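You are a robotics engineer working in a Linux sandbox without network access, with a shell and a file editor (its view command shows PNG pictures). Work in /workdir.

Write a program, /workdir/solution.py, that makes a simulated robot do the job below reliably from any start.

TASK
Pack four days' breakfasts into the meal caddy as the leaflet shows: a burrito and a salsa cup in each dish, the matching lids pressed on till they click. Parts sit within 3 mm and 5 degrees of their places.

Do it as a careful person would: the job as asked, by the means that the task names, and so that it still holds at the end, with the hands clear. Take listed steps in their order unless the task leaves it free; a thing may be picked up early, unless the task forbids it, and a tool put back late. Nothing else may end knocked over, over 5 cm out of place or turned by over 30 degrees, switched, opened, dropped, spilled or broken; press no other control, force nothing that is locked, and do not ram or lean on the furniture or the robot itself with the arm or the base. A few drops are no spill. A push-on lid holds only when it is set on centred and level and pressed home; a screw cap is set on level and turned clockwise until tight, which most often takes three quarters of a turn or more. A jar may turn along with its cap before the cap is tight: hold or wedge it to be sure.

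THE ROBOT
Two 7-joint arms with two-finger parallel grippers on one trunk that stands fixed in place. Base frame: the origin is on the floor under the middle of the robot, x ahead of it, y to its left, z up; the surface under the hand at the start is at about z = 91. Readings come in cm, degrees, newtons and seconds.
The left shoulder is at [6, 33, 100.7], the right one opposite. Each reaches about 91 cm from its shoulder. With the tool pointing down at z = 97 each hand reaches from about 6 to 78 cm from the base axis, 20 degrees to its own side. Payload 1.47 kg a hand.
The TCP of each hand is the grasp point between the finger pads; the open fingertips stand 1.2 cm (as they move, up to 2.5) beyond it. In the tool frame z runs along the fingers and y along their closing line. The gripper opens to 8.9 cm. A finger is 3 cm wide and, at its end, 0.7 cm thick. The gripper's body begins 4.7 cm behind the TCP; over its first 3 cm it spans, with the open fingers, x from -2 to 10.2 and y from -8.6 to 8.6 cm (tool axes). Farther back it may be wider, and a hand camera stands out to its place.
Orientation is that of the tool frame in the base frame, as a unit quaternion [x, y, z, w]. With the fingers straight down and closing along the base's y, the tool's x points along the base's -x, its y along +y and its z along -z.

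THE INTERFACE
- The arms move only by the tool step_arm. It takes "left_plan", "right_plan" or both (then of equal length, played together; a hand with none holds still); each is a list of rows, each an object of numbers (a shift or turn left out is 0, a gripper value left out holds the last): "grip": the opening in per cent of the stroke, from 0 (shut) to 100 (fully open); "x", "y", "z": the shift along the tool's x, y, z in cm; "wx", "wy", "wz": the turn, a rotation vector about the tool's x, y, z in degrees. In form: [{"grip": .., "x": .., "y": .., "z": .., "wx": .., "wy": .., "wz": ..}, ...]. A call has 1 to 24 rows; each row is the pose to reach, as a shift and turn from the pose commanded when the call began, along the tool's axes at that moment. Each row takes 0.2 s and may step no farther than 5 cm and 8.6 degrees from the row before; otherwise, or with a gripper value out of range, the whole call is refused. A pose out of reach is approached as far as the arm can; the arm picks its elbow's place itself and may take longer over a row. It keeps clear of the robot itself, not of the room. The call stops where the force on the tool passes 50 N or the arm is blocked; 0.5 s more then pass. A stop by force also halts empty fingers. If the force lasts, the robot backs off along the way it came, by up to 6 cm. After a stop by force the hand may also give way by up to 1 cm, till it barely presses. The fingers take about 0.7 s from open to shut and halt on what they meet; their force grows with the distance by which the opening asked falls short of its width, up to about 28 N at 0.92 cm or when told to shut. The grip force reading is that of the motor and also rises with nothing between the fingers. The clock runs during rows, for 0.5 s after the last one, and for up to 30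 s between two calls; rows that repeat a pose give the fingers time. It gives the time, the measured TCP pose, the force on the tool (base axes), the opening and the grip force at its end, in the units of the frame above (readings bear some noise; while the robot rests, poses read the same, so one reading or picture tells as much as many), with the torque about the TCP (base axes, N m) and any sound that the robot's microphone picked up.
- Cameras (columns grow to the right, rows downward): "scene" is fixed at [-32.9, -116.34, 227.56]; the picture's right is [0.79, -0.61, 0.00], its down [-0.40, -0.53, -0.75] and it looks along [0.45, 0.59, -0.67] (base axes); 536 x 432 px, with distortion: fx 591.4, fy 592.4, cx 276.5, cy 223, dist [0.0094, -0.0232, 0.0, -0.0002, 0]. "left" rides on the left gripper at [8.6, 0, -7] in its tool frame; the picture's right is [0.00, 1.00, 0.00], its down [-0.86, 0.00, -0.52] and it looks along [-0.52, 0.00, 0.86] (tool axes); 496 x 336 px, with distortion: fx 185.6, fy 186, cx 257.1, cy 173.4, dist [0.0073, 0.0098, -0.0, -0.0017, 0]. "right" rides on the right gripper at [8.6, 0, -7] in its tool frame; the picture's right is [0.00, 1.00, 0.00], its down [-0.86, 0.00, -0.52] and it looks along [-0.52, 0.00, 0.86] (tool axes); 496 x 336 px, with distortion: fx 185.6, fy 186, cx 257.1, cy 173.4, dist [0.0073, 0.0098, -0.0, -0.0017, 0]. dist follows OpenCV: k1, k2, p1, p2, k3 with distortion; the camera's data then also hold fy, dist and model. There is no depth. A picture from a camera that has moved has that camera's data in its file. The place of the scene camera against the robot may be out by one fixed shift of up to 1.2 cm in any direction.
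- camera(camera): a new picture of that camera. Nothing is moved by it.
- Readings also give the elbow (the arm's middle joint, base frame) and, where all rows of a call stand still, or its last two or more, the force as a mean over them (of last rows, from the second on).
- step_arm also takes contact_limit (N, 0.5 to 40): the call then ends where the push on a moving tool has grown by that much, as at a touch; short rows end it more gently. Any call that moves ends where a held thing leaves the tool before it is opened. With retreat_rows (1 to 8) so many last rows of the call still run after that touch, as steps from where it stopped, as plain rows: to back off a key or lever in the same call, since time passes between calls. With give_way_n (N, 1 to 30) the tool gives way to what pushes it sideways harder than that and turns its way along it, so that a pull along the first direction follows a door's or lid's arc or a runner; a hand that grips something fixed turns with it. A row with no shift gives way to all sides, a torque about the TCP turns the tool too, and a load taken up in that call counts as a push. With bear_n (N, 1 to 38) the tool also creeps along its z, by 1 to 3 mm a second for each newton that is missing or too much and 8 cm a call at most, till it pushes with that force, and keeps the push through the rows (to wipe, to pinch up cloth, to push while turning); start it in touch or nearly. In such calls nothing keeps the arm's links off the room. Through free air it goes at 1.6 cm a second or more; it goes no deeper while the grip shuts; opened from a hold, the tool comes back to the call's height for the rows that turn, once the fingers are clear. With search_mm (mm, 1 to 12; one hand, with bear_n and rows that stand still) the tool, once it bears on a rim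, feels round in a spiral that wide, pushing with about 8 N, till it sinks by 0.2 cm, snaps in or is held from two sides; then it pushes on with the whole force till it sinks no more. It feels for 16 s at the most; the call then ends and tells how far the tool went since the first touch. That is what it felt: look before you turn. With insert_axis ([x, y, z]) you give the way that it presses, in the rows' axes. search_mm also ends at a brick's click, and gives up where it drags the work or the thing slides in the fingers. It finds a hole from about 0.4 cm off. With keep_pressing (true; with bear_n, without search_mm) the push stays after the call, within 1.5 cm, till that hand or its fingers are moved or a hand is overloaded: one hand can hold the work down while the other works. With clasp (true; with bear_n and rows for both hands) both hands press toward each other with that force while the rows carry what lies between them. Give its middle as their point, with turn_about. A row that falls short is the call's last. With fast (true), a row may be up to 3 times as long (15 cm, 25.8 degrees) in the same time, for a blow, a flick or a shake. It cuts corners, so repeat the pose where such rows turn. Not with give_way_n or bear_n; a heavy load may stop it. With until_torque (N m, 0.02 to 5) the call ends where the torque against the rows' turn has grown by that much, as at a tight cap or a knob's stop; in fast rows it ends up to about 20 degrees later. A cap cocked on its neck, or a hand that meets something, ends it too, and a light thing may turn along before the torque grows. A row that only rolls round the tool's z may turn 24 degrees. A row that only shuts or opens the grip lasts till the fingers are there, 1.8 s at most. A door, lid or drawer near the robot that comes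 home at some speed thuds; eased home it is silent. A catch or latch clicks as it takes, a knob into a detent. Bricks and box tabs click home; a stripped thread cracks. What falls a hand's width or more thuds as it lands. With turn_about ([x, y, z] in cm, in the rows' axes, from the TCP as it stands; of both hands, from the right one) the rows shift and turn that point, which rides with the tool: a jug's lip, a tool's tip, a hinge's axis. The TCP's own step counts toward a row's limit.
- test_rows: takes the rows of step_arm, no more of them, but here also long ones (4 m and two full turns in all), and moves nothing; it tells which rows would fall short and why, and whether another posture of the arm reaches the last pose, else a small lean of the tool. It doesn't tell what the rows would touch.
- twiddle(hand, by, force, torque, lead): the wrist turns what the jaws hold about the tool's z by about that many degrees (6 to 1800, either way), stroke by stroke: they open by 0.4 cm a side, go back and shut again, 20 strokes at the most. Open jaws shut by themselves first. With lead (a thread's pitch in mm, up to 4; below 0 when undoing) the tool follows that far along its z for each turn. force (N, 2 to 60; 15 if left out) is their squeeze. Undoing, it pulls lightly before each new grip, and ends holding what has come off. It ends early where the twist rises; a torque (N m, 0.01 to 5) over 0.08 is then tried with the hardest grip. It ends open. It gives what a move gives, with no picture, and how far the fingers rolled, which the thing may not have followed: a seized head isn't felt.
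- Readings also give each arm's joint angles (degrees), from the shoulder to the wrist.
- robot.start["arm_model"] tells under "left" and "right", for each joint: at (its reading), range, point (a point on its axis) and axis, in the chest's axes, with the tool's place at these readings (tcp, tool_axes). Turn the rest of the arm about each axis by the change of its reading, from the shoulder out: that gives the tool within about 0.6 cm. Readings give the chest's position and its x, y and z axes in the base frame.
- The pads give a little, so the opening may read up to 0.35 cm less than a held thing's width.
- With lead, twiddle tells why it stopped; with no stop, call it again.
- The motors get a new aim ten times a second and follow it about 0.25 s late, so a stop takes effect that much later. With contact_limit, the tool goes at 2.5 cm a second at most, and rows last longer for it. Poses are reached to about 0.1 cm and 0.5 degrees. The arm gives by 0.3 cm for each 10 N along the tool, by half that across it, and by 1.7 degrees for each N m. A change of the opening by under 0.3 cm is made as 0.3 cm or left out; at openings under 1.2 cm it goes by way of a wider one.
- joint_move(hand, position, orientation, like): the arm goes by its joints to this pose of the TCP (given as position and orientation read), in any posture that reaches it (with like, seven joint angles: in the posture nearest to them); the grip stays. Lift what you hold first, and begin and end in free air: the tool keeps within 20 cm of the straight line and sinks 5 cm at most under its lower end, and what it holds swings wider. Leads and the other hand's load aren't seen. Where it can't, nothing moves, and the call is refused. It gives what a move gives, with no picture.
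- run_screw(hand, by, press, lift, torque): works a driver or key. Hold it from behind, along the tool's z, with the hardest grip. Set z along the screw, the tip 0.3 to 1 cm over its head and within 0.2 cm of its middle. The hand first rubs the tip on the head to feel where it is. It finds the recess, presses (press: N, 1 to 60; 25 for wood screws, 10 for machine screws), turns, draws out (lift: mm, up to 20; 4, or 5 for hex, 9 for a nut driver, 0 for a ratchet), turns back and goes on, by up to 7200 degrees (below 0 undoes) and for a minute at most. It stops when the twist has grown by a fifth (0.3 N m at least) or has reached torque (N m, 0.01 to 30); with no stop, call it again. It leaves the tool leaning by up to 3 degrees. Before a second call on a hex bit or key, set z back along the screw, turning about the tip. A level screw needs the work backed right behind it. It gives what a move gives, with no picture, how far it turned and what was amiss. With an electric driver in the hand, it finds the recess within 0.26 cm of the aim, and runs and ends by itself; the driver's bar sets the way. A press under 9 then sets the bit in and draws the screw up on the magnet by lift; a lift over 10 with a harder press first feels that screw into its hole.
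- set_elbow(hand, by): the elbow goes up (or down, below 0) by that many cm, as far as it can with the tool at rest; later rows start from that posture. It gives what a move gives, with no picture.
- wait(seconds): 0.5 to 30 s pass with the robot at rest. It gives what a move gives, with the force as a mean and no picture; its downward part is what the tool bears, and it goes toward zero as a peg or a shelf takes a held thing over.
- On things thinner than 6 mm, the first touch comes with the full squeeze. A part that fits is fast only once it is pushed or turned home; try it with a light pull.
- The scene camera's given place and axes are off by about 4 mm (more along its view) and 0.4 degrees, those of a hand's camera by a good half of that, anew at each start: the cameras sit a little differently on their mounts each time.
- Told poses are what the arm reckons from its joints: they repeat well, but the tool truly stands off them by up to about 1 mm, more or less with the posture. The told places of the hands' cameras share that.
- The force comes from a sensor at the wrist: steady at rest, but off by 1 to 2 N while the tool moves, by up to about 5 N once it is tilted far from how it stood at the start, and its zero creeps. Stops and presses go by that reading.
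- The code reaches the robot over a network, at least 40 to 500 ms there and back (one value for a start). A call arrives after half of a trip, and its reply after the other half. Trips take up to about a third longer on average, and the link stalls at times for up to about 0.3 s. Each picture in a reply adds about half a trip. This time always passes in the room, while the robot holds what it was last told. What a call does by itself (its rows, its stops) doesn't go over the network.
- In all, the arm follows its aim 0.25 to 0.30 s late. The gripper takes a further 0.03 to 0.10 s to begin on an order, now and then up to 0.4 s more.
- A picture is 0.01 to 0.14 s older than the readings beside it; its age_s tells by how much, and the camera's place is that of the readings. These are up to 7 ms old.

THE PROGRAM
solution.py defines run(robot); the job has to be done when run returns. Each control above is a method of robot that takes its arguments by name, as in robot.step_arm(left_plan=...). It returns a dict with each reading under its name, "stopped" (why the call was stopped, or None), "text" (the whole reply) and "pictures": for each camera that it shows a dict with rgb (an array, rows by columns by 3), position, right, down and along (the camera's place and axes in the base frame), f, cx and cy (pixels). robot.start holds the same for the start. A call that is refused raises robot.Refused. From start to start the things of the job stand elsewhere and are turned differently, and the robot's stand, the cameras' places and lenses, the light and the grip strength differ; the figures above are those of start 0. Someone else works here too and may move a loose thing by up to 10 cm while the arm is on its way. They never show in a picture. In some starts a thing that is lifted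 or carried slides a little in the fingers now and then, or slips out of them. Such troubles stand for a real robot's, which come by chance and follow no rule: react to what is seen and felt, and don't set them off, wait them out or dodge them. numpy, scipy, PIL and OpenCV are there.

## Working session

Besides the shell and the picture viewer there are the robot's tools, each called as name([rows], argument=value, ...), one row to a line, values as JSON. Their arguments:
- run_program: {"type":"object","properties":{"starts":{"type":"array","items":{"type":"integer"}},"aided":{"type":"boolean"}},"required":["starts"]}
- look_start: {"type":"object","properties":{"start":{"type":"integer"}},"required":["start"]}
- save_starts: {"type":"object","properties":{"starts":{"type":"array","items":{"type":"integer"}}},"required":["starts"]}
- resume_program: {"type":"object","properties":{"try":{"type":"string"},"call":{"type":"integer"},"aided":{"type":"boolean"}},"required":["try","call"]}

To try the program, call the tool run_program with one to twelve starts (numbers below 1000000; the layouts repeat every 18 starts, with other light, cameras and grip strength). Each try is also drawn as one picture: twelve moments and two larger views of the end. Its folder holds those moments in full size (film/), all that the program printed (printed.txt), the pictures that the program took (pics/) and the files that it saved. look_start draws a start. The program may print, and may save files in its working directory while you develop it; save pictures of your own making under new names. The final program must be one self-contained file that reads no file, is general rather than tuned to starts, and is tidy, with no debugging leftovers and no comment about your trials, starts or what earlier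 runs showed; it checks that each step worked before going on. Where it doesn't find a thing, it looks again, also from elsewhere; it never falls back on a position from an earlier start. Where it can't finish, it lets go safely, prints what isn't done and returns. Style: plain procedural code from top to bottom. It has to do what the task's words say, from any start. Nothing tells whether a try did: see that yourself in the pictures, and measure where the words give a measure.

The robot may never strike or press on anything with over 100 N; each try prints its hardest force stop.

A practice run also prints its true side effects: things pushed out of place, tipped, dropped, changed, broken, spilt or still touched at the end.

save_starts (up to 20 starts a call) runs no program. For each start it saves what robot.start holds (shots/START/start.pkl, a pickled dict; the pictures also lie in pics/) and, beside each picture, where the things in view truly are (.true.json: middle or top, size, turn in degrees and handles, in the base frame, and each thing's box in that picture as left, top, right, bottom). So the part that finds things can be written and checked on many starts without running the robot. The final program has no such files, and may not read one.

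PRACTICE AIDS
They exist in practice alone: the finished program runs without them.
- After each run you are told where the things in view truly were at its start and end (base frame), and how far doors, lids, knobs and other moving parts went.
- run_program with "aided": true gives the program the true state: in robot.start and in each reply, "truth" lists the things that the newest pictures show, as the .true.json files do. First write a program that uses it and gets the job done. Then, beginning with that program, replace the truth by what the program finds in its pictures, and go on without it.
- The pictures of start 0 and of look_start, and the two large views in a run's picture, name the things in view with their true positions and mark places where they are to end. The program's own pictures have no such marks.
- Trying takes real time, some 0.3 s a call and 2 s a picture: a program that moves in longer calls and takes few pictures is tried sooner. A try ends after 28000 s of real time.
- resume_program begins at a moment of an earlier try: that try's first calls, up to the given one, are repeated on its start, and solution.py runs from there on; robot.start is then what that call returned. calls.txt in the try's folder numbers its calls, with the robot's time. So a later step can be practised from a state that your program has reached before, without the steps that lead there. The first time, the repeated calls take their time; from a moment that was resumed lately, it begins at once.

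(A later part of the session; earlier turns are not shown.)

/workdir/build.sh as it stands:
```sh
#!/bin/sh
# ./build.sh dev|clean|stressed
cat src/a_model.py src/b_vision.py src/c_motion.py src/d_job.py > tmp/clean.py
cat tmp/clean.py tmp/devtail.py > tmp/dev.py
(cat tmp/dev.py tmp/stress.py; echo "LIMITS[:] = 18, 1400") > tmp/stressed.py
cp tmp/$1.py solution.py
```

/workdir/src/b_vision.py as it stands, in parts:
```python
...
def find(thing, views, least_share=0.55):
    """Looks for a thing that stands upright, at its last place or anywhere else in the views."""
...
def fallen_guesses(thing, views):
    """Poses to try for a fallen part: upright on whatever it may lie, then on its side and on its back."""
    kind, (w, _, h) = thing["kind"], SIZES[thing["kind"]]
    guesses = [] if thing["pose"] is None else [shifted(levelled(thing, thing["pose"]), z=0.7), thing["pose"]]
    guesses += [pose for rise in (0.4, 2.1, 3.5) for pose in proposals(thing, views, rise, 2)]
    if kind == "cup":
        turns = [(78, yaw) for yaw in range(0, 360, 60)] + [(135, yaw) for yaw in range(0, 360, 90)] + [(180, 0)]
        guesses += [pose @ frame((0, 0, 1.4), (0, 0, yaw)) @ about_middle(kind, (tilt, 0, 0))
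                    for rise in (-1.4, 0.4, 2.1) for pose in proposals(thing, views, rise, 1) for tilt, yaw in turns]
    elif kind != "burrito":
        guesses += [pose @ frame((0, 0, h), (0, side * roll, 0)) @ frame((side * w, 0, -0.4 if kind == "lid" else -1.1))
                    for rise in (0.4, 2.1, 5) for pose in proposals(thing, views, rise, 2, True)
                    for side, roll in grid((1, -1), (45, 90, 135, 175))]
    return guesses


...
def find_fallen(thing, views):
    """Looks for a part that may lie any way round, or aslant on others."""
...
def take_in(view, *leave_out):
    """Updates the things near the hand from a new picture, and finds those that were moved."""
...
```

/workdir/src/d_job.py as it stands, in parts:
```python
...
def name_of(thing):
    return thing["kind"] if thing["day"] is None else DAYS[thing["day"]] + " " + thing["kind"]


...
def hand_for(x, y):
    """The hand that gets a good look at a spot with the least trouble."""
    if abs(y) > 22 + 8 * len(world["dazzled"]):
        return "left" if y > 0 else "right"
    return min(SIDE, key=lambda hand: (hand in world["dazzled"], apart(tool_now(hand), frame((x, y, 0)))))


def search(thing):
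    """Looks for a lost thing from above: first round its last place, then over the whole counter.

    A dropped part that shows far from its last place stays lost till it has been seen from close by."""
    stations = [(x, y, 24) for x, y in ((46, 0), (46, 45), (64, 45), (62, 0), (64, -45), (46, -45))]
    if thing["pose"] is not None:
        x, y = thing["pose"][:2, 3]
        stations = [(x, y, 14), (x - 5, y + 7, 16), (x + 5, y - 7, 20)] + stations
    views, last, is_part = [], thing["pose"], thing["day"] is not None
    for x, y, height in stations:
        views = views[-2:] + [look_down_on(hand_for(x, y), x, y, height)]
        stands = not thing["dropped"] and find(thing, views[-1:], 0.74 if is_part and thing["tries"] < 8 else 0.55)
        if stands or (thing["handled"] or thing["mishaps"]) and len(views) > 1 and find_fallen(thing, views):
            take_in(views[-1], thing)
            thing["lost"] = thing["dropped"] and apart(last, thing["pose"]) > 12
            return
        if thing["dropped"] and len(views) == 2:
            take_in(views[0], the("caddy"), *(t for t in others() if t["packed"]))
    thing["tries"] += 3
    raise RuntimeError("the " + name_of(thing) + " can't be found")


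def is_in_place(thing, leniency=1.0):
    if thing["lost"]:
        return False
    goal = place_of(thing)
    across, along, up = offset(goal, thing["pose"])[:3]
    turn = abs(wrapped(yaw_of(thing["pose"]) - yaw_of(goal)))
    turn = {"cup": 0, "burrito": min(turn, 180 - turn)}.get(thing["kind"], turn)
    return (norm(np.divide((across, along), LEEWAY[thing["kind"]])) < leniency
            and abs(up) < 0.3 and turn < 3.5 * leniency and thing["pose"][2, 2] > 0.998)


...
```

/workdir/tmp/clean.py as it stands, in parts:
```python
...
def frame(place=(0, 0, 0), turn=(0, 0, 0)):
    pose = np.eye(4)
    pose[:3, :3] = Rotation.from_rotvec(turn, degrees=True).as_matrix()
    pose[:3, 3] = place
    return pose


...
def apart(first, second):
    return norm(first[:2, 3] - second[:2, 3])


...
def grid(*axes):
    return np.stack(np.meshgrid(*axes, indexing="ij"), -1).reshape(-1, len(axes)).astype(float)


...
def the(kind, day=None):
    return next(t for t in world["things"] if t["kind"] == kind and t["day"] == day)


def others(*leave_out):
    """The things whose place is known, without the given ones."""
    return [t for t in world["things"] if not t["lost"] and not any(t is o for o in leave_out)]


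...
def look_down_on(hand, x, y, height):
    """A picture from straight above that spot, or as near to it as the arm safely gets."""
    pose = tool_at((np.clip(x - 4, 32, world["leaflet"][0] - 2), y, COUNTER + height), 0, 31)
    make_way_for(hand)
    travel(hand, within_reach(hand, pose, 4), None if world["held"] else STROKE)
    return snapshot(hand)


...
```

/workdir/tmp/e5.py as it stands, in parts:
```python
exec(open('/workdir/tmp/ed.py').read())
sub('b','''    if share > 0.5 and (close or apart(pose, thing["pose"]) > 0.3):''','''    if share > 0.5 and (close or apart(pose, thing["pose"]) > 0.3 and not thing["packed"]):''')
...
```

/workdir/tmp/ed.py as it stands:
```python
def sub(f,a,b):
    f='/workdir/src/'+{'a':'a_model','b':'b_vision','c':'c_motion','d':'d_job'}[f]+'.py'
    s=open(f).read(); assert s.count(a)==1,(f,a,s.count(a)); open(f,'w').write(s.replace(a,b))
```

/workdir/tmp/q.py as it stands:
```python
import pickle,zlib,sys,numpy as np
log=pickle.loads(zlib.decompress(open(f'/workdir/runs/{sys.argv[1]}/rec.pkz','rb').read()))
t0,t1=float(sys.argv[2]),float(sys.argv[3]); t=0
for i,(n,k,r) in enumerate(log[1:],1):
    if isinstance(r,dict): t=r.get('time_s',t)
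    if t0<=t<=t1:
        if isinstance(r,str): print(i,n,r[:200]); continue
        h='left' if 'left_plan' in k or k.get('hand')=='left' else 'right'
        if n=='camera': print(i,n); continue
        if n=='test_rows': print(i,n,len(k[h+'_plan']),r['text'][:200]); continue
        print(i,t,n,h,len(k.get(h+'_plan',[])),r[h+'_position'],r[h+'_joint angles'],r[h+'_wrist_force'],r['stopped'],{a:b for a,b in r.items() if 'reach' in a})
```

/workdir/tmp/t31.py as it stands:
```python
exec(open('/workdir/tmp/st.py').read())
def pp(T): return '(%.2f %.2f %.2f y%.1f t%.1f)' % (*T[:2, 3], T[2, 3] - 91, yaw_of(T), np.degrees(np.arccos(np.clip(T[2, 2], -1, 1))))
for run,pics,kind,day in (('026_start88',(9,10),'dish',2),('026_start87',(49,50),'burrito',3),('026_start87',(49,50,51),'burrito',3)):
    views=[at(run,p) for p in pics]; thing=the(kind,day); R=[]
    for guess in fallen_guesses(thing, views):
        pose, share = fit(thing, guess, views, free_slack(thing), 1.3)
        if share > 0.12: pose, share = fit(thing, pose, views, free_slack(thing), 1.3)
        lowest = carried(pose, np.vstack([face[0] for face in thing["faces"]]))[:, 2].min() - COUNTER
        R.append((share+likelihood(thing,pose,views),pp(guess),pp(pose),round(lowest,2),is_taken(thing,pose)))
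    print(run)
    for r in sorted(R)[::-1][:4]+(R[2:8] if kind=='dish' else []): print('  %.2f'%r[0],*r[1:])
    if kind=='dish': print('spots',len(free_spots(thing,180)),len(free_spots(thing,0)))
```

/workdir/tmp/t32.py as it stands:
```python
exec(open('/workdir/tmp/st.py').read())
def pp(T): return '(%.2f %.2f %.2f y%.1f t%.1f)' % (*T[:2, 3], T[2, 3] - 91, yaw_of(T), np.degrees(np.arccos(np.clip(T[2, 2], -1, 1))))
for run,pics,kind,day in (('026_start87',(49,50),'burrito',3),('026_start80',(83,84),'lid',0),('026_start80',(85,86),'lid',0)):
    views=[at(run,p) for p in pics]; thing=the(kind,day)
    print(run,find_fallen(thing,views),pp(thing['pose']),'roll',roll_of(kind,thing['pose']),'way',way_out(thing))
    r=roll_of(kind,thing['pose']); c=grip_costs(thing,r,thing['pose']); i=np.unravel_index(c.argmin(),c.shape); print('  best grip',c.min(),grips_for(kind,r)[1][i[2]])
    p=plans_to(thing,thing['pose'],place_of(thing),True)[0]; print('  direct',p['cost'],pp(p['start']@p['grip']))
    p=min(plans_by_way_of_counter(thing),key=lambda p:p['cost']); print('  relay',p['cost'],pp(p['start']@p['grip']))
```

View /workdir/tmp/a.png

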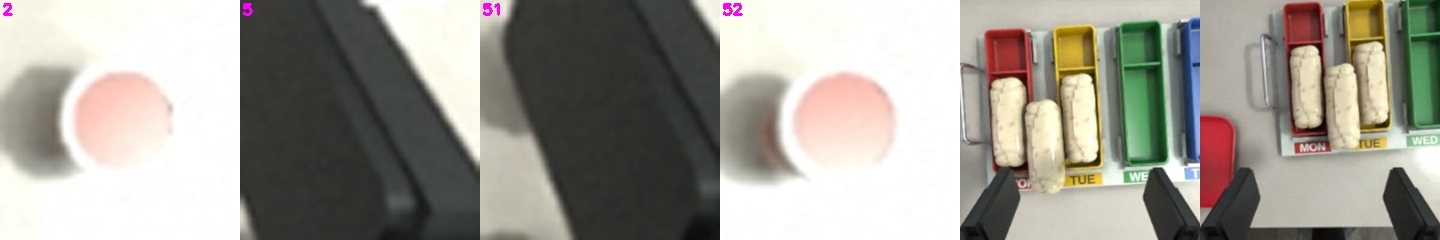

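```bash
cd /workdir && cat > tmp/e6.py <<'E'
exec(open('/workdir/tmp/ed.py').read())
s=open('/workdir/src/d_job.py').read()
a,b=s.index('def search(thing):'),s.index('def is_in_place(')
s=s[:a]+'''def search(thing):
    """Looks for a lost thing from above: first round its last place, then over the whole counter.

    Glare changes with the viewpoint, so each round looks from elsewhere, and closer at what shows faintly.
    A dropped part that shows far from its last place stays lost till it has been seen from close by."""
    views, last, is_part, spread = [], thing["pose"], thing["day"] is not None, thing["mishaps"] % 3
    stations = [(x - 4 * spread, side * (45 + 7 * spread), 24)
                for x, side in ((46, 0), (46, 1), (64, 1), (62, 0), (64, -1), (46, -1))]
    if last is not None:
        x, y = last[:2, 3]
        stations = [(x + 2 * spread, y, 14), (x - 5, y + 7 - 6 * spread, 16), (x + 5, y - 7, 20)] + stations
    while stations:
        x, y, height = stations.pop(0)
        views = views[-2:] + [look_down_on(hand_for(x, y), x, y, height)]
        stands = not thing["dropped"] and find(thing, views[-1:], 0.74 if is_part and thing["tries"] < 8 else 0.55)
        if stands or (thing["handled"] or thing["mishaps"]) and len(views) > 1 and find_fallen(thing, views):
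            take_in(views[-1], thing)
            thing["lost"] = thing["dropped"] and apart(last, thing["pose"]) > 12
            return
        if thing["dropped"] and len(views) == 2:
            take_in(views[0], the("caddy"), *(t for t in others() if t["packed"]))
        if is_part and not thing["dropped"] and height > 20 and find(thing, views[-1:], 0.35):
            stations.insert(0, (*thing["pose"][:2, 3], 14))
            thing.update(pose=last, lost=True)
    thing["tries"] += 3
    raise RuntimeError("the " + name_of(thing) + " can't be found")


'''+s[b:]
open('/workdir/src/d_job.py','w').write(s)
E
python tmp/e6.py && ./build.sh dev; sed -i "s/^for run,pics,kind,day in .*/for run,pics,kind,day in (('027_start95',(37,38),'burrito',3),('027_start95',(37,38,39),'burrito',3)):/" tmp/t31.py; python tmp/t31.py
```

```text
027_start95
  0.79 (56.76 -3.86 6.53 y-89.5 t0.3) (58.06 -3.91 1.98 y-80.6 t13.2) 1.11 True
  0.78 (56.76 -3.86 2.30 y-89.5 t0.0) (57.65 -4.10 1.07 y-82.3 t0.7) 1.11 True
  0.40 (48.60 -15.10 3.50 y5.0 t0.0) (48.22 -16.54 0.94 y5.9 t1.5) 0.92 False
  0.39 (47.55 -15.45 0.40 y175.0 t0.0) (48.53 -13.98 4.01 y-177.9 t11.5) 3.27 False
027_start95
  0.68 (56.76 -3.86 6.53 y-89.5 t0.3) (57.85 -3.83 2.24 y-80.0 t5.9) 1.92 True
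  0.64 (85.00 -0.40 0.40 y-0.0 t0.0) (85.65 -1.21 -0.46 y-20.5 t24.0) -2.15 False
  0.60 (56.76 -3.86 2.30 y-89.5 t0.0) (57.51 -4.14 1.34 y-85.4 t8.2) 0.87 True
  0.55 (82.90 -2.85 2.10 y175.0 t0.0) (83.22 -3.54 2.78 y178.1 t0.9) 2.8 False
```

```bash
cd /workdir && cat > tmp/e7.py <<'E'
exec(open('/workdir/tmp/ed.py').read())
sub('b','''    elif kind != "burrito":
        guesses +=''','''    elif kind == "burrito":
        between_dishes = grid((-8.6, 0, 8.6), np.arange(-8, 5, 2), [2])
        guesses += [the("caddy")["pose"] @ frame(place) for place in between_dishes]
    else:
        guesses +=''')
E
python tmp/e7.py && ./build.sh dev; python tmp/t31.py | head -4; sed -i "s/^for run,pics,kind,day in .*/for run,pics,kind,day in (('027_start95',(37,38),'burrito',3),):/" tmp/t32.py; (python tmp/t32.py &  timeout 500 python tmp/t6.py burrito -v | cut -c1-100 | awk '/^ok/{n++} !/^ok/{print} END{print n" ok"}'; wait); tmp/sg 027_start88 "WED [bd]" 340 372 | head -8; python tmp/q.py 027_start88 305 315 | cut -c1-60,105-250;  python tmp/q.py 027_start88 326 336 | cut -c1-60,105-250
```

```text
027_start95
  0.92 (54.27 0.43 2.00 y-86.7 t0.0) (55.30 0.46 2.65 y-86.6 t0.1) 2.72 False
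  0.92 (56.27 0.55 2.00 y-86.7 t0.0) (55.30 0.46 2.65 y-86.7 t0.2) 2.72 False
  0.79 (56.76 -3.86 6.53 y-89.5 t0.3) (58.06 -3.91 1.98 y-80.6 t13.2) 1.11 True
BAD 13/66:37 burrito 3 False tilt 0 (0, [0.4, -4.3, 2.6]) 0.02+0.05 3s
9 ok
027_start95 True (55.30 0.46 2.65 y-86.6 t0.1) roll 0 way [-4.99 -0.29  0.  ]
  best grip 25.85405486246309 [46.   -2.5   1.75  0.  ]
  direct 72.29480365343561 (55.29 0.46 6.80 y-176.6 t179.9)
  relay 56.66097840690864 (52.45 0.29 6.58 y-176.6 t147.9)
 340.1 TROUBLE WED dish: MET
 354.2 FALLEN WED dish True (54.86 -6.93 1.80 y-93.1 t11.9) e [-.06 -.06 -.02] dyaw -.1 tilt 13
 354.2 PLAN WED dish try 7 right cost 5.5 take (55.04 -7.57 4.80 y176.9 t164.8) 
 359.2 follow WED dish [ .14 .01 -.33] .96 e [-.04 -.18 -.14] dyaw -.4 tilt 13
 362.0 TROUBLE WED dish: MET
187 307.8 step_arm right 24 [53.87, -2.29, 100.0] [-79.8, -2-0.3, -0.1] stopped in row 18 (right hand): the force on the tool changed by as much as was asked; the commanded pose now lies on the row's line, 
188 312.5 step_arm right 20 [62.12, -2.77, 99.01] [-103.4, --0.2, 0.1] None {}
189 313.6 step_arm right 2 [62.1, -2.87, 103.97] [-104.5, -3.5, -0.5] None {}
198 326.2 step_arm right 3 [55.56, -2.59, 103.72] [-84.8, -2.7, -0.3] None {}
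199 329.6 step_arm right 24 [55.59, -2.77, 99.45] [-85.3, -2-1.1, 0.5] stopped in row 14 (right hand): the force on the tool changed by as much as was asked; the commanded pose now lies on the row's line, a
200 334.3 step_arm right 20 [47.96, -2.24, 98.7] [-56.9, -235, 3.1] None {}
201 335.5 step_arm right 2 [47.86, -2.26, 103.56] [-53.3, -20.5, -0.4] None {}
202 test_rows 4 every row is in reach
```

```bash
cd /workdir; t=$(grep "TESTDROP MON lid" runs/027_start92/out.txt | awk '{print int($1)}'); tmp/sg 027_start92 "MON lid" $t 1400 | grep -v "follow\|SLIDE" | cut -c1-105 | head -20
```

```text
 987.9 TESTDROP MON lid (60.74 1.37 7.82 y-81.1 t0.2)
 987.9 TROUBLE MON lid: test drop
1001.3 FALLEN MON lid True (61.04 -.86 3.26 y-80.0 t43.5) e [-.06 -.01 -.01] dyaw -.0 tilt 43
1001.3 WAYOUT MON lid (61.04 -.86 3.26 y-80.0 t43.5) [ .42 -2.46 -. ]
1016.5 FALLEN MON lid True (61.08 -.92 3.20 y-79.9 t43.3) e [-.03 .03 -.06] dyaw .1 tilt 43
1016.5 WAYOUT MON lid (61.08 -.92 3.20 y-79.9 t43.3) [ .44 -2.46 -. ]
1032.6 FALLEN MON lid True (61.14 -.89 3.25 y-79.8 t43.1) e [-.06 .06 -.01] dyaw .2 tilt 43
1032.6 WAYOUT MON lid (61.14 -.89 3.25 y-79.8 t43.1) [ .44 -2.46 -. ]
1032.6 PLAN MON lid try 7 left cost 110.7 take (60.75 1.32 6.44 y-169.8 t149.9) RELAY 
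1062.2 TROUBLE MON lid: MET
1076.4 FALLEN MON lid True (61.16 -.86 3.22 y-79.8 t43.2) e [-.04 .09 -.04] dyaw .2 tilt 43
1076.4 WAYOUT MON lid (61.16 -.86 3.22 y-79.8 t43.2) [ .44 -2.46 -. ]
1092.2 FALLEN MON lid True (61.18 -.86 3.26 y-79.8 t42.9) e [-.03 .08 . ] dyaw .2 tilt 43
1092.2 WAYOUT MON lid (61.18 -.86 3.26 y-79.8 t42.9) [ .44 -2.46 -. ]
1107.0 FALLEN MON lid True (61.13 -.86 3.32 y-79.8 t43.0) e [-.07 .08 .06] dyaw .2 tilt 43
1107.0 WAYOUT MON lid (61.13 -.86 3.32 y-79.8 t43.0) [ .44 -2.46 -. ]
1135.5 PLAN MON lid try 13 left cost 103.0 take (60.74 1.33 6.52 y-169.8 t150.0) RELAY 
1142.7 TROUBLE MON lid: MET
1157.8 FALLEN MON lid True (61.13 -.87 3.28 y-79.8 t43.2) e [-.07 .08 .02] dyaw .2 tilt 43
1157.8 WAYOUT MON lid (61.13 -.87 3.28 y-79.8 t43.2) [ .44 -2.46 -. ]
```

```bash
cd /workdir && ls && cat build.sh && wc -l src/*.py && ls runs | tail -30
```

```text
__pycache__
build.sh
pics
runs
shots
solution.py
src
start0
tmp
#!/bin/sh
# ./build.sh dev|clean|stressed
cat src/a_model.py src/b_vision.py src/c_motion.py src/d_job.py > tmp/clean.py
cat tmp/clean.py tmp/devtail.py > tmp/dev.py
(cat tmp/dev.py tmp/stress.py; echo "LIMITS[:] = 18, 1400") > tmp/stressed.py
cp tmp/$1.py solution.py
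  255 src/a_model.py
  580 src/b_vision.py
  426 src/c_motion.py
  377 src/d_job.py
 1638 total
024_start86
024_start87
025_start200
025_start201
025_start202
025_start203
025_start204
025_start205
025_start206
025_start207
025_start208
025_start209
025_start210
025_start211
026_start75
026_start80
026_start84
026_start87
026_start88
026_start89
026_start90
026_start91
027_start80
027_start84
027_start87
027_start88
027_start92
027_start94
027_start95
027_start96
```

```bash
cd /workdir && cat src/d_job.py
```

```text
# ---------------------------------------------------------------- the job

# How far across and along its dish a part may show off its place.
LEEWAY = {"dish": (0.35, 0.35), "burrito": (0.25, 0.25), "cup": (0.22, 0.22), "lid": (0.25, 0.3)}
TRIES = 22


def name_of(thing):
    return thing["kind"] if thing["day"] is None else DAYS[thing["day"]] + " " + thing["kind"]


def survey():
    """Looks over the counter with both hands, trues up the cameras and finds all the things."""
    views = [make_view(hand, world["reading"]["pictures"][hand]) for hand in SIDE]
    middle = []
    for hand, side in SIDE.items():
        straighten(hand, tool_at((44, 48 * side, COUNTER + 25), 0, 31))
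        views.append(snapshot(hand))
    for hand, side in SIDE.items():
        for x, y in ((60, 42), (57, 15)):
            move(hand, [tool_at((x, y * side, COUNTER + 25), 0, 31)], STROKE)
            views.append(snapshot(hand))
        middle.append(views[-1])
    match_readings(views)
    calibrate(views, (0.8, 0.5, 0.3, 0.15))
    for thing in sorted(world["things"], key=lambda t: t["kind"] not in ("caddy", "tray", "lid")):
        find(thing, [view for view in views if view["hand"] not in world["dazzled"]])
    calibrate(views, (0.6, 0.4, 0.25, 0.15, 0.1))
    for thing in world["things"]:
        if thing["lost"]:
            find(thing, views)
    world["leaflet"] = find_leaflet(middle)
    if world["leaflet"] is None or not others():
        raise RuntimeError("the counter doesn't show the things of the job")
    feet = np.vstack([carried(t["pose"], foot_points(t["kind"])) for t in others()])
    world["counter"] = feet[:, :2].min(0), feet[:, :2].max(0)


def hand_for(x, y):
    """The hand that gets a good look at a spot with the least trouble."""
    if abs(y) > 22 + 8 * len(world["dazzled"]):
        return "left" if y > 0 else "right"
    return min(SIDE, key=lambda hand: (hand in world["dazzled"], apart(tool_now(hand), frame((x, y, 0)))))


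def search(thing):
    """Looks for a lost thing from above: first round its last place, then over the whole counter.

    Glare changes with the viewpoint, so each round looks from elsewhere, and closer at what shows faintly.
    A dropped part that shows far from its last place stays lost till it has been seen from close by."""
    views, last, is_part, spread = [], thing["pose"], thing["day"] is not None, thing["mishaps"] % 3
    stations = [(x - 4 * spread, side * (45 + 7 * spread), 24)
                for x, side in ((46, 0), (46, 1), (64, 1), (62, 0), (64, -1), (46, -1))]
    if last is not None:
        x, y = last[:2, 3]
        stations = [(x + 2 * spread, y, 14), (x - 5, y + 7 - 6 * spread, 16), (x + 5, y - 7, 20)] + stations
    while stations:
        x, y, height = stations.pop(0)
        views = views[-2:] + [look_down_on(hand_for(x, y), x, y, height)]
        stands = not thing["dropped"] and find(thing, views[-1:], 0.74 if is_part and thing["tries"] < 8 else 0.55)
        if stands or (thing["handled"] or thing["mishaps"]) and len(views) > 1 and find_fallen(thing, views):
            take_in(views[-1], thing)
            thing["lost"] = thing["dropped"] and apart(last, thing["pose"]) > 12
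            return
        if thing["dropped"] and len(views) == 2:
            take_in(views[0], the("caddy"), *(t for t in others() if t["packed"]))
        if is_part and not thing["dropped"] and height > 20 and find(thing, views[-1:], 0.35):
            stations.insert(0, (*thing["pose"][:2, 3], 14))
            thing.update(pose=last, lost=True)
    thing["tries"] += 3
    raise RuntimeError("the " + name_of(thing) + " can't be found")


def is_in_place(thing, leniency=1.0):
    if thing["lost"]:
        return False
    goal = place_of(thing)
    across, along, up = offset(goal, thing["pose"])[:3]
    turn = abs(wrapped(yaw_of(thing["pose"]) - yaw_of(goal)))
    turn = {"cup": 0, "burrito": min(turn, 180 - turn)}.get(thing["kind"], turn)
    return (norm(np.divide((across, along), LEEWAY[thing["kind"]])) < leniency
            and abs(up) < 0.3 and turn < 3.5 * leniency and thing["pose"][2, 2] > 0.998)


def dish_sits_right(day):
    """Whether a day's dish still shows in its slot; if not, it and what it holds have to be found anew."""
    dish = the("dish", day)
    if not is_in_place(dish, 1.5):
        dish.update(packed=False, lost=True, dropped=True)
        for part in (t for t in (the("burrito", day), the("cup", day)) if t["packed"]):
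            part.update(packed=False, lost=True)
    return not dish["lost"]


def viewpoint(thing, plan, tool):
    """Where to hover by the tool's goal; over a dish, so that the camera sees all of its rim."""
    pose = raised(tool, HOVER)
    if plan["spot"] is None and thing["kind"] in ("burrito", "cup"):
        dish = the("dish", thing["day"])["pose"]
        eye = offset(dish, pose @ world["mount"][plan["hand"]])[:2]
        wanted = np.clip(eye - offset(dish, pose)[:2], (-1.5, -8), (1.5, 8))
        pose = shifted(pose, *dish[:2, :2] @ (wanted - eye))
    return within_reach(plan["hand"], pose, 0.5)


def check_dish(lid, plan):
    """Measures a dish while no lid hides it; False if it no longer holds its breakfast."""
    hand = plan["hand"]
    travel(hand, viewpoint(lid, plan, place_of(lid) @ plan["grip"]), STROKE)
    take_in(snapshot(hand))
    if the("caddy")["lost"] or not dish_sits_right(lid["day"]):
        return False
    for part in (the("burrito", lid["day"]), the("cup", lid["day"])):
        part["packed"] = part["packed"] and is_in_place(part, 1.6)
    return all(the(kind, lid["day"])["packed"] for kind in ("dish", "burrito", "cup"))


def pick_up(thing, plan):
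    """Takes a thing after a close look; False if the look calls for a new plan."""
    hand, planned = plan["hand"], plan["start"]
    width, squeezes, _ = hold_for(thing["kind"], plan["roll"])
    thing["pose"] = planned
    travel(hand, raised(planned @ plan["grip"], HOVER), width + 1.6)
    view = snapshot(hand)
    if not follow(thing, view) and doubt(thing, view) > (0.3 if is_level(planned) else 0.5 + 0.03 * thing["tries"]):
        thing["lost"] = not (is_level(planned) and find(thing, [view]))
    take_in(view, thing)
    orient(thing, [view])
    change = offset(planned, thing["pose"])
    if thing["lost"] or norm(change[:3]) > 1 or norm(change[3:]) > 6:
        return False
    tool, thing["handled"] = thing["pose"] @ plan["grip"], True
    if not move(hand, [raised(tool, HOVER - 1), tool], opening_for(thing, tool, width), step=0.5, contact_limit=4):
        if tool_now(hand)[2, 3] > tool[2, 3] + 0.7:
            thing["lost"] = True
            raise RuntimeError("the fingers met something on the way down")
        draw_up(hand, 0.15)
    for squeeze in squeezes:
        gap, force = set_gap(hand, width + 0.2, width - squeeze)
        if force > 2.6:
            break
    if gap > width + 0.45 or force < 1:
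        thing["lost"] = True
        raise RuntimeError("the fingers didn't close on it")
    _, along, up, pitch, _, _ = offset(tool_now(hand) @ inv(plan["grip"]), thing["pose"])
    world.update({"held": thing, "hand": hand, "clicked": False, "bias": np.eye(4),
                  "in hand": inv(plan["grip"]) @ frame((0, along, up), (pitch, 0, 0))})
    if is_level(planned):
        view = snapshot(hand)
        shown = fit_in_fingers(thing, view)
        if shown is not None and apart(shown, thing["pose"]) < 0.6:
            world["bias"] = inv(shown) @ view["tool"] @ world["in hand"]
    move(hand, [within_reach(hand, shifted(tool, z=HOVER), 0.3)], step=2.5)
    return True


def line_up(thing, plan):
    """Looks at the held thing and its goal from close by; gives the tool's goal."""
    hand, caddy = plan["hand"], the("caddy")
    for _ in range(5):
        if caddy["lost"] and plan["spot"] is None:
            find(caddy, [look_down_on(hand, *caddy["pose"][:2, 3], 22)])
            continue
        aim = goal_of(thing, plan) @ inv(world["in hand"])
        travel(hand, viewpoint(thing, plan, aim))
        view = snapshot(hand)
        follow_held(thing, view)
        take_in(view, thing)
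        if caddy["lost"] and plan["spot"] is None:
            continue
        if thing["kind"] in IN_DISH and plan["spot"] is None and not dish_sits_right(thing["day"]):
            raise RuntimeError("its dish is out of place")
        tool = goal_of(thing, plan) @ inv(world["in hand"])
        change = offset(aim, tool)
        if norm(change[:3]) < 1 and norm(change[3:]) < 4:
            return tool
    raise RuntimeError("it can't be lined up with its place")


def lower(thing, plan, tool):
    """Lowers the held thing gently, the fingers staying over a dish's rim; gives how far it fell short."""
    hand, last = plan["hand"], -0.3
    if plan["spot"] is None and thing["kind"] in IN_DISH:
        tips = carried(tool, hand_points(plan["width"]))[:, 2].min()
        last = max(last, the("dish", thing["day"])["pose"][2, 3] + SIZES["dish"][2] + 0.15 - tips)
    rest = max(last, 0)
    if apart(tool_now(hand), raised(tool, HOVER)) > 1:
        travel(hand, raised(tool, HOVER))
    if move(hand, [raised(tool, HOVER - 1), raised(tool, rest + 1.3)], step=0.5, contact_limit=4):
        move(hand, [raised(tool, rest + 1), raised(tool, last)], step=0.12,
             contact_limit=4 if thing["kind"] == "dish" else 2.3)
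    return tool_now(hand)[2, 3] - tool[2, 3] - rest


def put_down(thing, plan):
    """Sets the held thing in its place, anew if it catches on an edge, and looks how it lies."""
    hand, width = plan["hand"], plan["width"]
    nudges = ((0, 0), (0, 0), (0, -0.13), (0, 0.13), (0.12, 0), (-0.12, 0), (0, 0))
    for count, nudge in enumerate(nudges, 1):
        tool = shifted(line_up(thing, plan), *goal_of(thing, plan)[:2, :2] @ nudge)
        short = lower(thing, plan, tool)
        seated = short < (0.2 if thing["kind"] in ("dish", "lid") else 0.6)
        if seated or plan["spot"] is not None or count == len(nudges) and short < 1:
            break
        move(hand, [raised(tool, HOVER)])
    else:
        thing["tries"] += 3
        raise RuntimeError("something is in its way")
    world["held"], thing["dropped"] = None, False
    set_gap(hand, width + 0.25)
    set_gap(hand, min(opening_for(thing, raised(tool_now(hand), 0.5), width), width + 1.2))
    draw_up(hand, tool[2, 3] + HOVER - tool_now(hand)[2, 3])
    travel(hand, viewpoint(thing, plan, tool), STROKE)
    view = snapshot(hand)
    thing["pose"] = levelled(thing, thing["pose"])
    take_in(view, thing)
    pose, share = fit(thing, thing["pose"], [view], level_slack(0.5, 3), 0.5)
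    thing.update({"pose": pose} if share > 0.5 and hand not in world["dazzled"] else {"lost": True})


def ease_over(thing, hand):
    """Lays down a long part that stands on its far end; it pivots there and between the pads."""
    _, l, h = SIZES[thing["kind"]]
    tool, down = tool_now(hand), -np.sign(thing["pose"][2, 1])
    pinch, axis = tool[:3] @ (0, 0, 1.2, 1), down * thing["pose"][:3, 0]
    length = norm(thing["pose"][:3] @ (0, down * (l - h / 2), h / 2, 1) - pinch)
    first, last = np.degrees(np.arccos(np.clip(np.array([pinch[2] - COUNTER - h / 2, 0.5]) / length, 0, 0.97)))
    arms = [frame(turn=axis * angle)[:3, 2] * length for angle in np.linspace(first, last, 11)]
    stops = [frame(pinch + arm - arms[0], -axis * 5 * k) @ shifted(tool, *-pinch) for k, arm in enumerate(arms)]
    move(hand, [stop for stop in stops[1:] if spare_reach(hand, stop) > 0.5],
         contact_limit=6 if thing["kind"] == "burrito" else 15)


def tip_upright(thing, plan):
    """Sets a rolled part on the counter, leaning toward upright, and lets it tip from the fingers."""
    hand, tool = plan["hand"], goal_of(thing, plan) @ plan["grip"]
    travel(hand, raised(tool, HOVER))
    move(hand, [tool, shifted(tool, z=-4.5)], step=(0.5, 0.2), contact_limit=2.5)
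    if is_on_back(plan["roll"]) and thing["kind"] != "cup":
        ease_over(thing, hand)
    world["held"], thing["lost"], thing["dropped"] = None, True, True
    set_gap(hand, plan["width"] + 0.7)
    draw_up(hand, HOVER + 3)


def slide_free(thing):
    """With the fingertips on top, draws a hemmed-in part into the open; False if there is no call for that.

    After two such slides a grip is tried in any case."""
    way = way_out(thing)
    thing["slides"] = (thing["slides"] + 1) % 3 if way.any() else 0
    if not thing["slides"]:
        return False
    top = FLOORS["dish"] if thing["kind"] == "dish" else SIZES[thing["kind"]][2]
    hand, tool = fingertips_on(thing, top, 1.5, yaw_of(thing["pose"]) + np.array((90, -90)))
    make_way_for(hand)
    travel(hand, raised(tool, HOVER), 1.5)
    move(hand, [raised(tool, 1), raised(tool, -1.5)], step=(0.5, 0.12), contact_limit=3)
    move(hand, [shifted(tool_now(hand), *way)], step=0.4, bear_n=4)
    draw_up(hand, HOVER)
    thing.update(pose=shifted(thing["pose"], *way), lost=True, handled=True, dropped=True)
    return True


def press(lid):
    """Presses on the middle of a lid with the shut fingers; True once it has clicked."""
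    hand, tool = fingertips_on(lid, SIZES["lid"][2], 0, range(-90, 91, 15))
    make_way_for(hand)
    for force in (25, 33):
        if not world["clicked"]:
            travel(hand, raised(tool, 2), 0)
            move(hand, [raised(tool, 0.4), raised(tool, -3.8)], step=(0.6, 0.22), contact_limit=force)
            draw_up(hand, 3)
    if world["clicked"]:
        lid["pose"] = shifted(place_of(lid), z=-0.08)
    return world["clicked"]


def set_aside(hand, thing):
    """Lowers a held thing onto the nearest free spot that the hand can reach, or else where it is."""
    move(hand, [raised(tool_now(hand), max(COUNTER + HOVER - thing["pose"][2, 3], 0))])
    for spot in free_spots(thing):
        spin = frame(turn=(0, 0, yaw_of(thing["pose"]) if thing["kind"] == "cup" else 0))
        tool = spot @ spin @ inv(world["in hand"])
        if (abs(wrist_roll(hand, tool)) < 150 and 2 < spare_reach(hand, raised(tool, HOVER)) < 44
                and clearance(carried(tool, hand_points(6.5)), thing).min() > 0.2):
            travel(hand, raised(tool, HOVER))
            break
    move(hand, [shifted(tool_now(hand), z=COUNTER - 0.5 - thing["pose"][2, 3])], step=0.25, contact_limit=2.5)


def recover():
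    """After a mishap: sets down what is still held, opens the fingers and lifts the hands clear."""
    thing = world["held"]
    if thing:
        attempt(name_of(thing), set_aside, world["hand"], thing)
        thing["lost"], world["held"] = True, None
    for hand in SIDE:
        if tool_now(hand)[2, 3] < COUNTER + 12:
            attempt(hand + " hand", set_gap, hand, min(world["reading"][hand + "_finger_gap"] + 0.9, STROKE))
            attempt(hand + " hand", draw_up, hand, HOVER + 3)
        attempt(hand + " hand", park, hand)


def work_on(thing):
    """One go at a part: find it, move it toward its place, and press it on if it is a lid."""
    for needed in (the("caddy"), thing):
        if needed["lost"]:
            search(needed)
            return
    if thing["mishaps"] and the("dish", thing["day"])["packed"] and not dish_sits_right(thing["day"]):
        return
    if not is_in_place(thing) or thing["kind"] == "lid":
        if slide_free(thing):
            return
        plan = choose_plan(thing)
        if thing["kind"] == "lid" and plan["spot"] is None and not check_dish(thing, plan):
            return
        if not pick_up(thing, plan):
            return
        if plan["roll"]:
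            tip_upright(thing, plan)
        else:
            put_down(thing, plan)
    thing["packed"] = is_in_place(thing) and (thing["kind"] != "lid" or press(thing))
    if not waiting(thing["kind"]):
        middle = the("caddy")["pose"][:2, 3]
        take_in(look_down_on(hand_for(*middle), *middle, 17))


def waiting(kind):
    """The parts of a step that aren't packed yet but can be."""
    earlier = list(STEPS)[:list(STEPS).index(kind)]
    return [t for t in world["things"] if t["kind"] == kind and not t["packed"] and t["tries"] < TRIES
            and all(the(k, t["day"])["packed"] for k in (earlier if kind == "lid" else earlier[:1]))]


def difficulty(thing):
    """Lost parts come first, then those that lie on others, then the ones begun or easy to grip."""
    if thing["lost"] or the("caddy")["lost"]:
        return -np.inf
    if lies_on_top(thing):
        return -thing["pose"][2, 3]
    cost = plans_to(thing, thing["pose"], place_of(thing), True)[0]["cost"]
    begun = thing["tries"] > 0 and thing["mishaps"] < 3
    return min(cost, 30) + grip_costs(thing, 0, thing["pose"]).min() - 20 * begun


def pack():
    """Goes through the leaflet's steps, and in each takes the part that is easiest to grip first."""
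    while the("caddy")["tries"] < 9 and any(waiting(kind) for kind in STEPS):
        fallen = [t for t in others() if t["dropped"] and not t["packed"] and lies_on_top(t) and t["tries"] < TRIES]
        thing = min(fallen + next(waiting(kind) for kind in STEPS if waiting(kind)), key=difficulty)
        thing["tries"] += 1
        if not attempt(name_of(thing), work_on, thing):
            thing["mishaps"] += 1
            recover()
    for lid in (t for t in world["things"] if t["kind"] == "lid" and t["packed"] and world["popped"]):
        world["clicked"] = False
        attempt(name_of(lid), press, lid)


def run(robot):
    world.clear()
    world.update({"robot": robot, "reading": robot.start, "held": None, "hand": None, "in hand": None,
                  "clicked": False, "popped": False, "grips": {}, "skin": np.zeros((2, 90, 57)),
                  "mount": {}, "offsets": {hand: [] for hand in SIDE}})
    world["told mount"] = {h: inv(tool_read(h)) @ camera_pose(robot.start["pictures"][h]) for h in SIDE}
    world["dazzled"] = [h for h in SIDE if np.median(robot.start["pictures"][h]["rgb"]) > 235][:1]
    parts = [new_thing(kind, colour, day) for kind in STEPS for day, colour in enumerate(STEPS[kind])]
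    world["things"] = [new_thing("caddy", "white"), new_thing("tray", "red")] + parts
    if attempt("survey", survey):
        pack()
        for hand in SIDE:
            attempt(hand + " hand", park, hand)
    missing = [name_of(part) for part in parts if not part["packed"]]
    print("Not done: " + ", ".join(missing) if missing else "All four breakfasts are packed and their lids clicked.")
```

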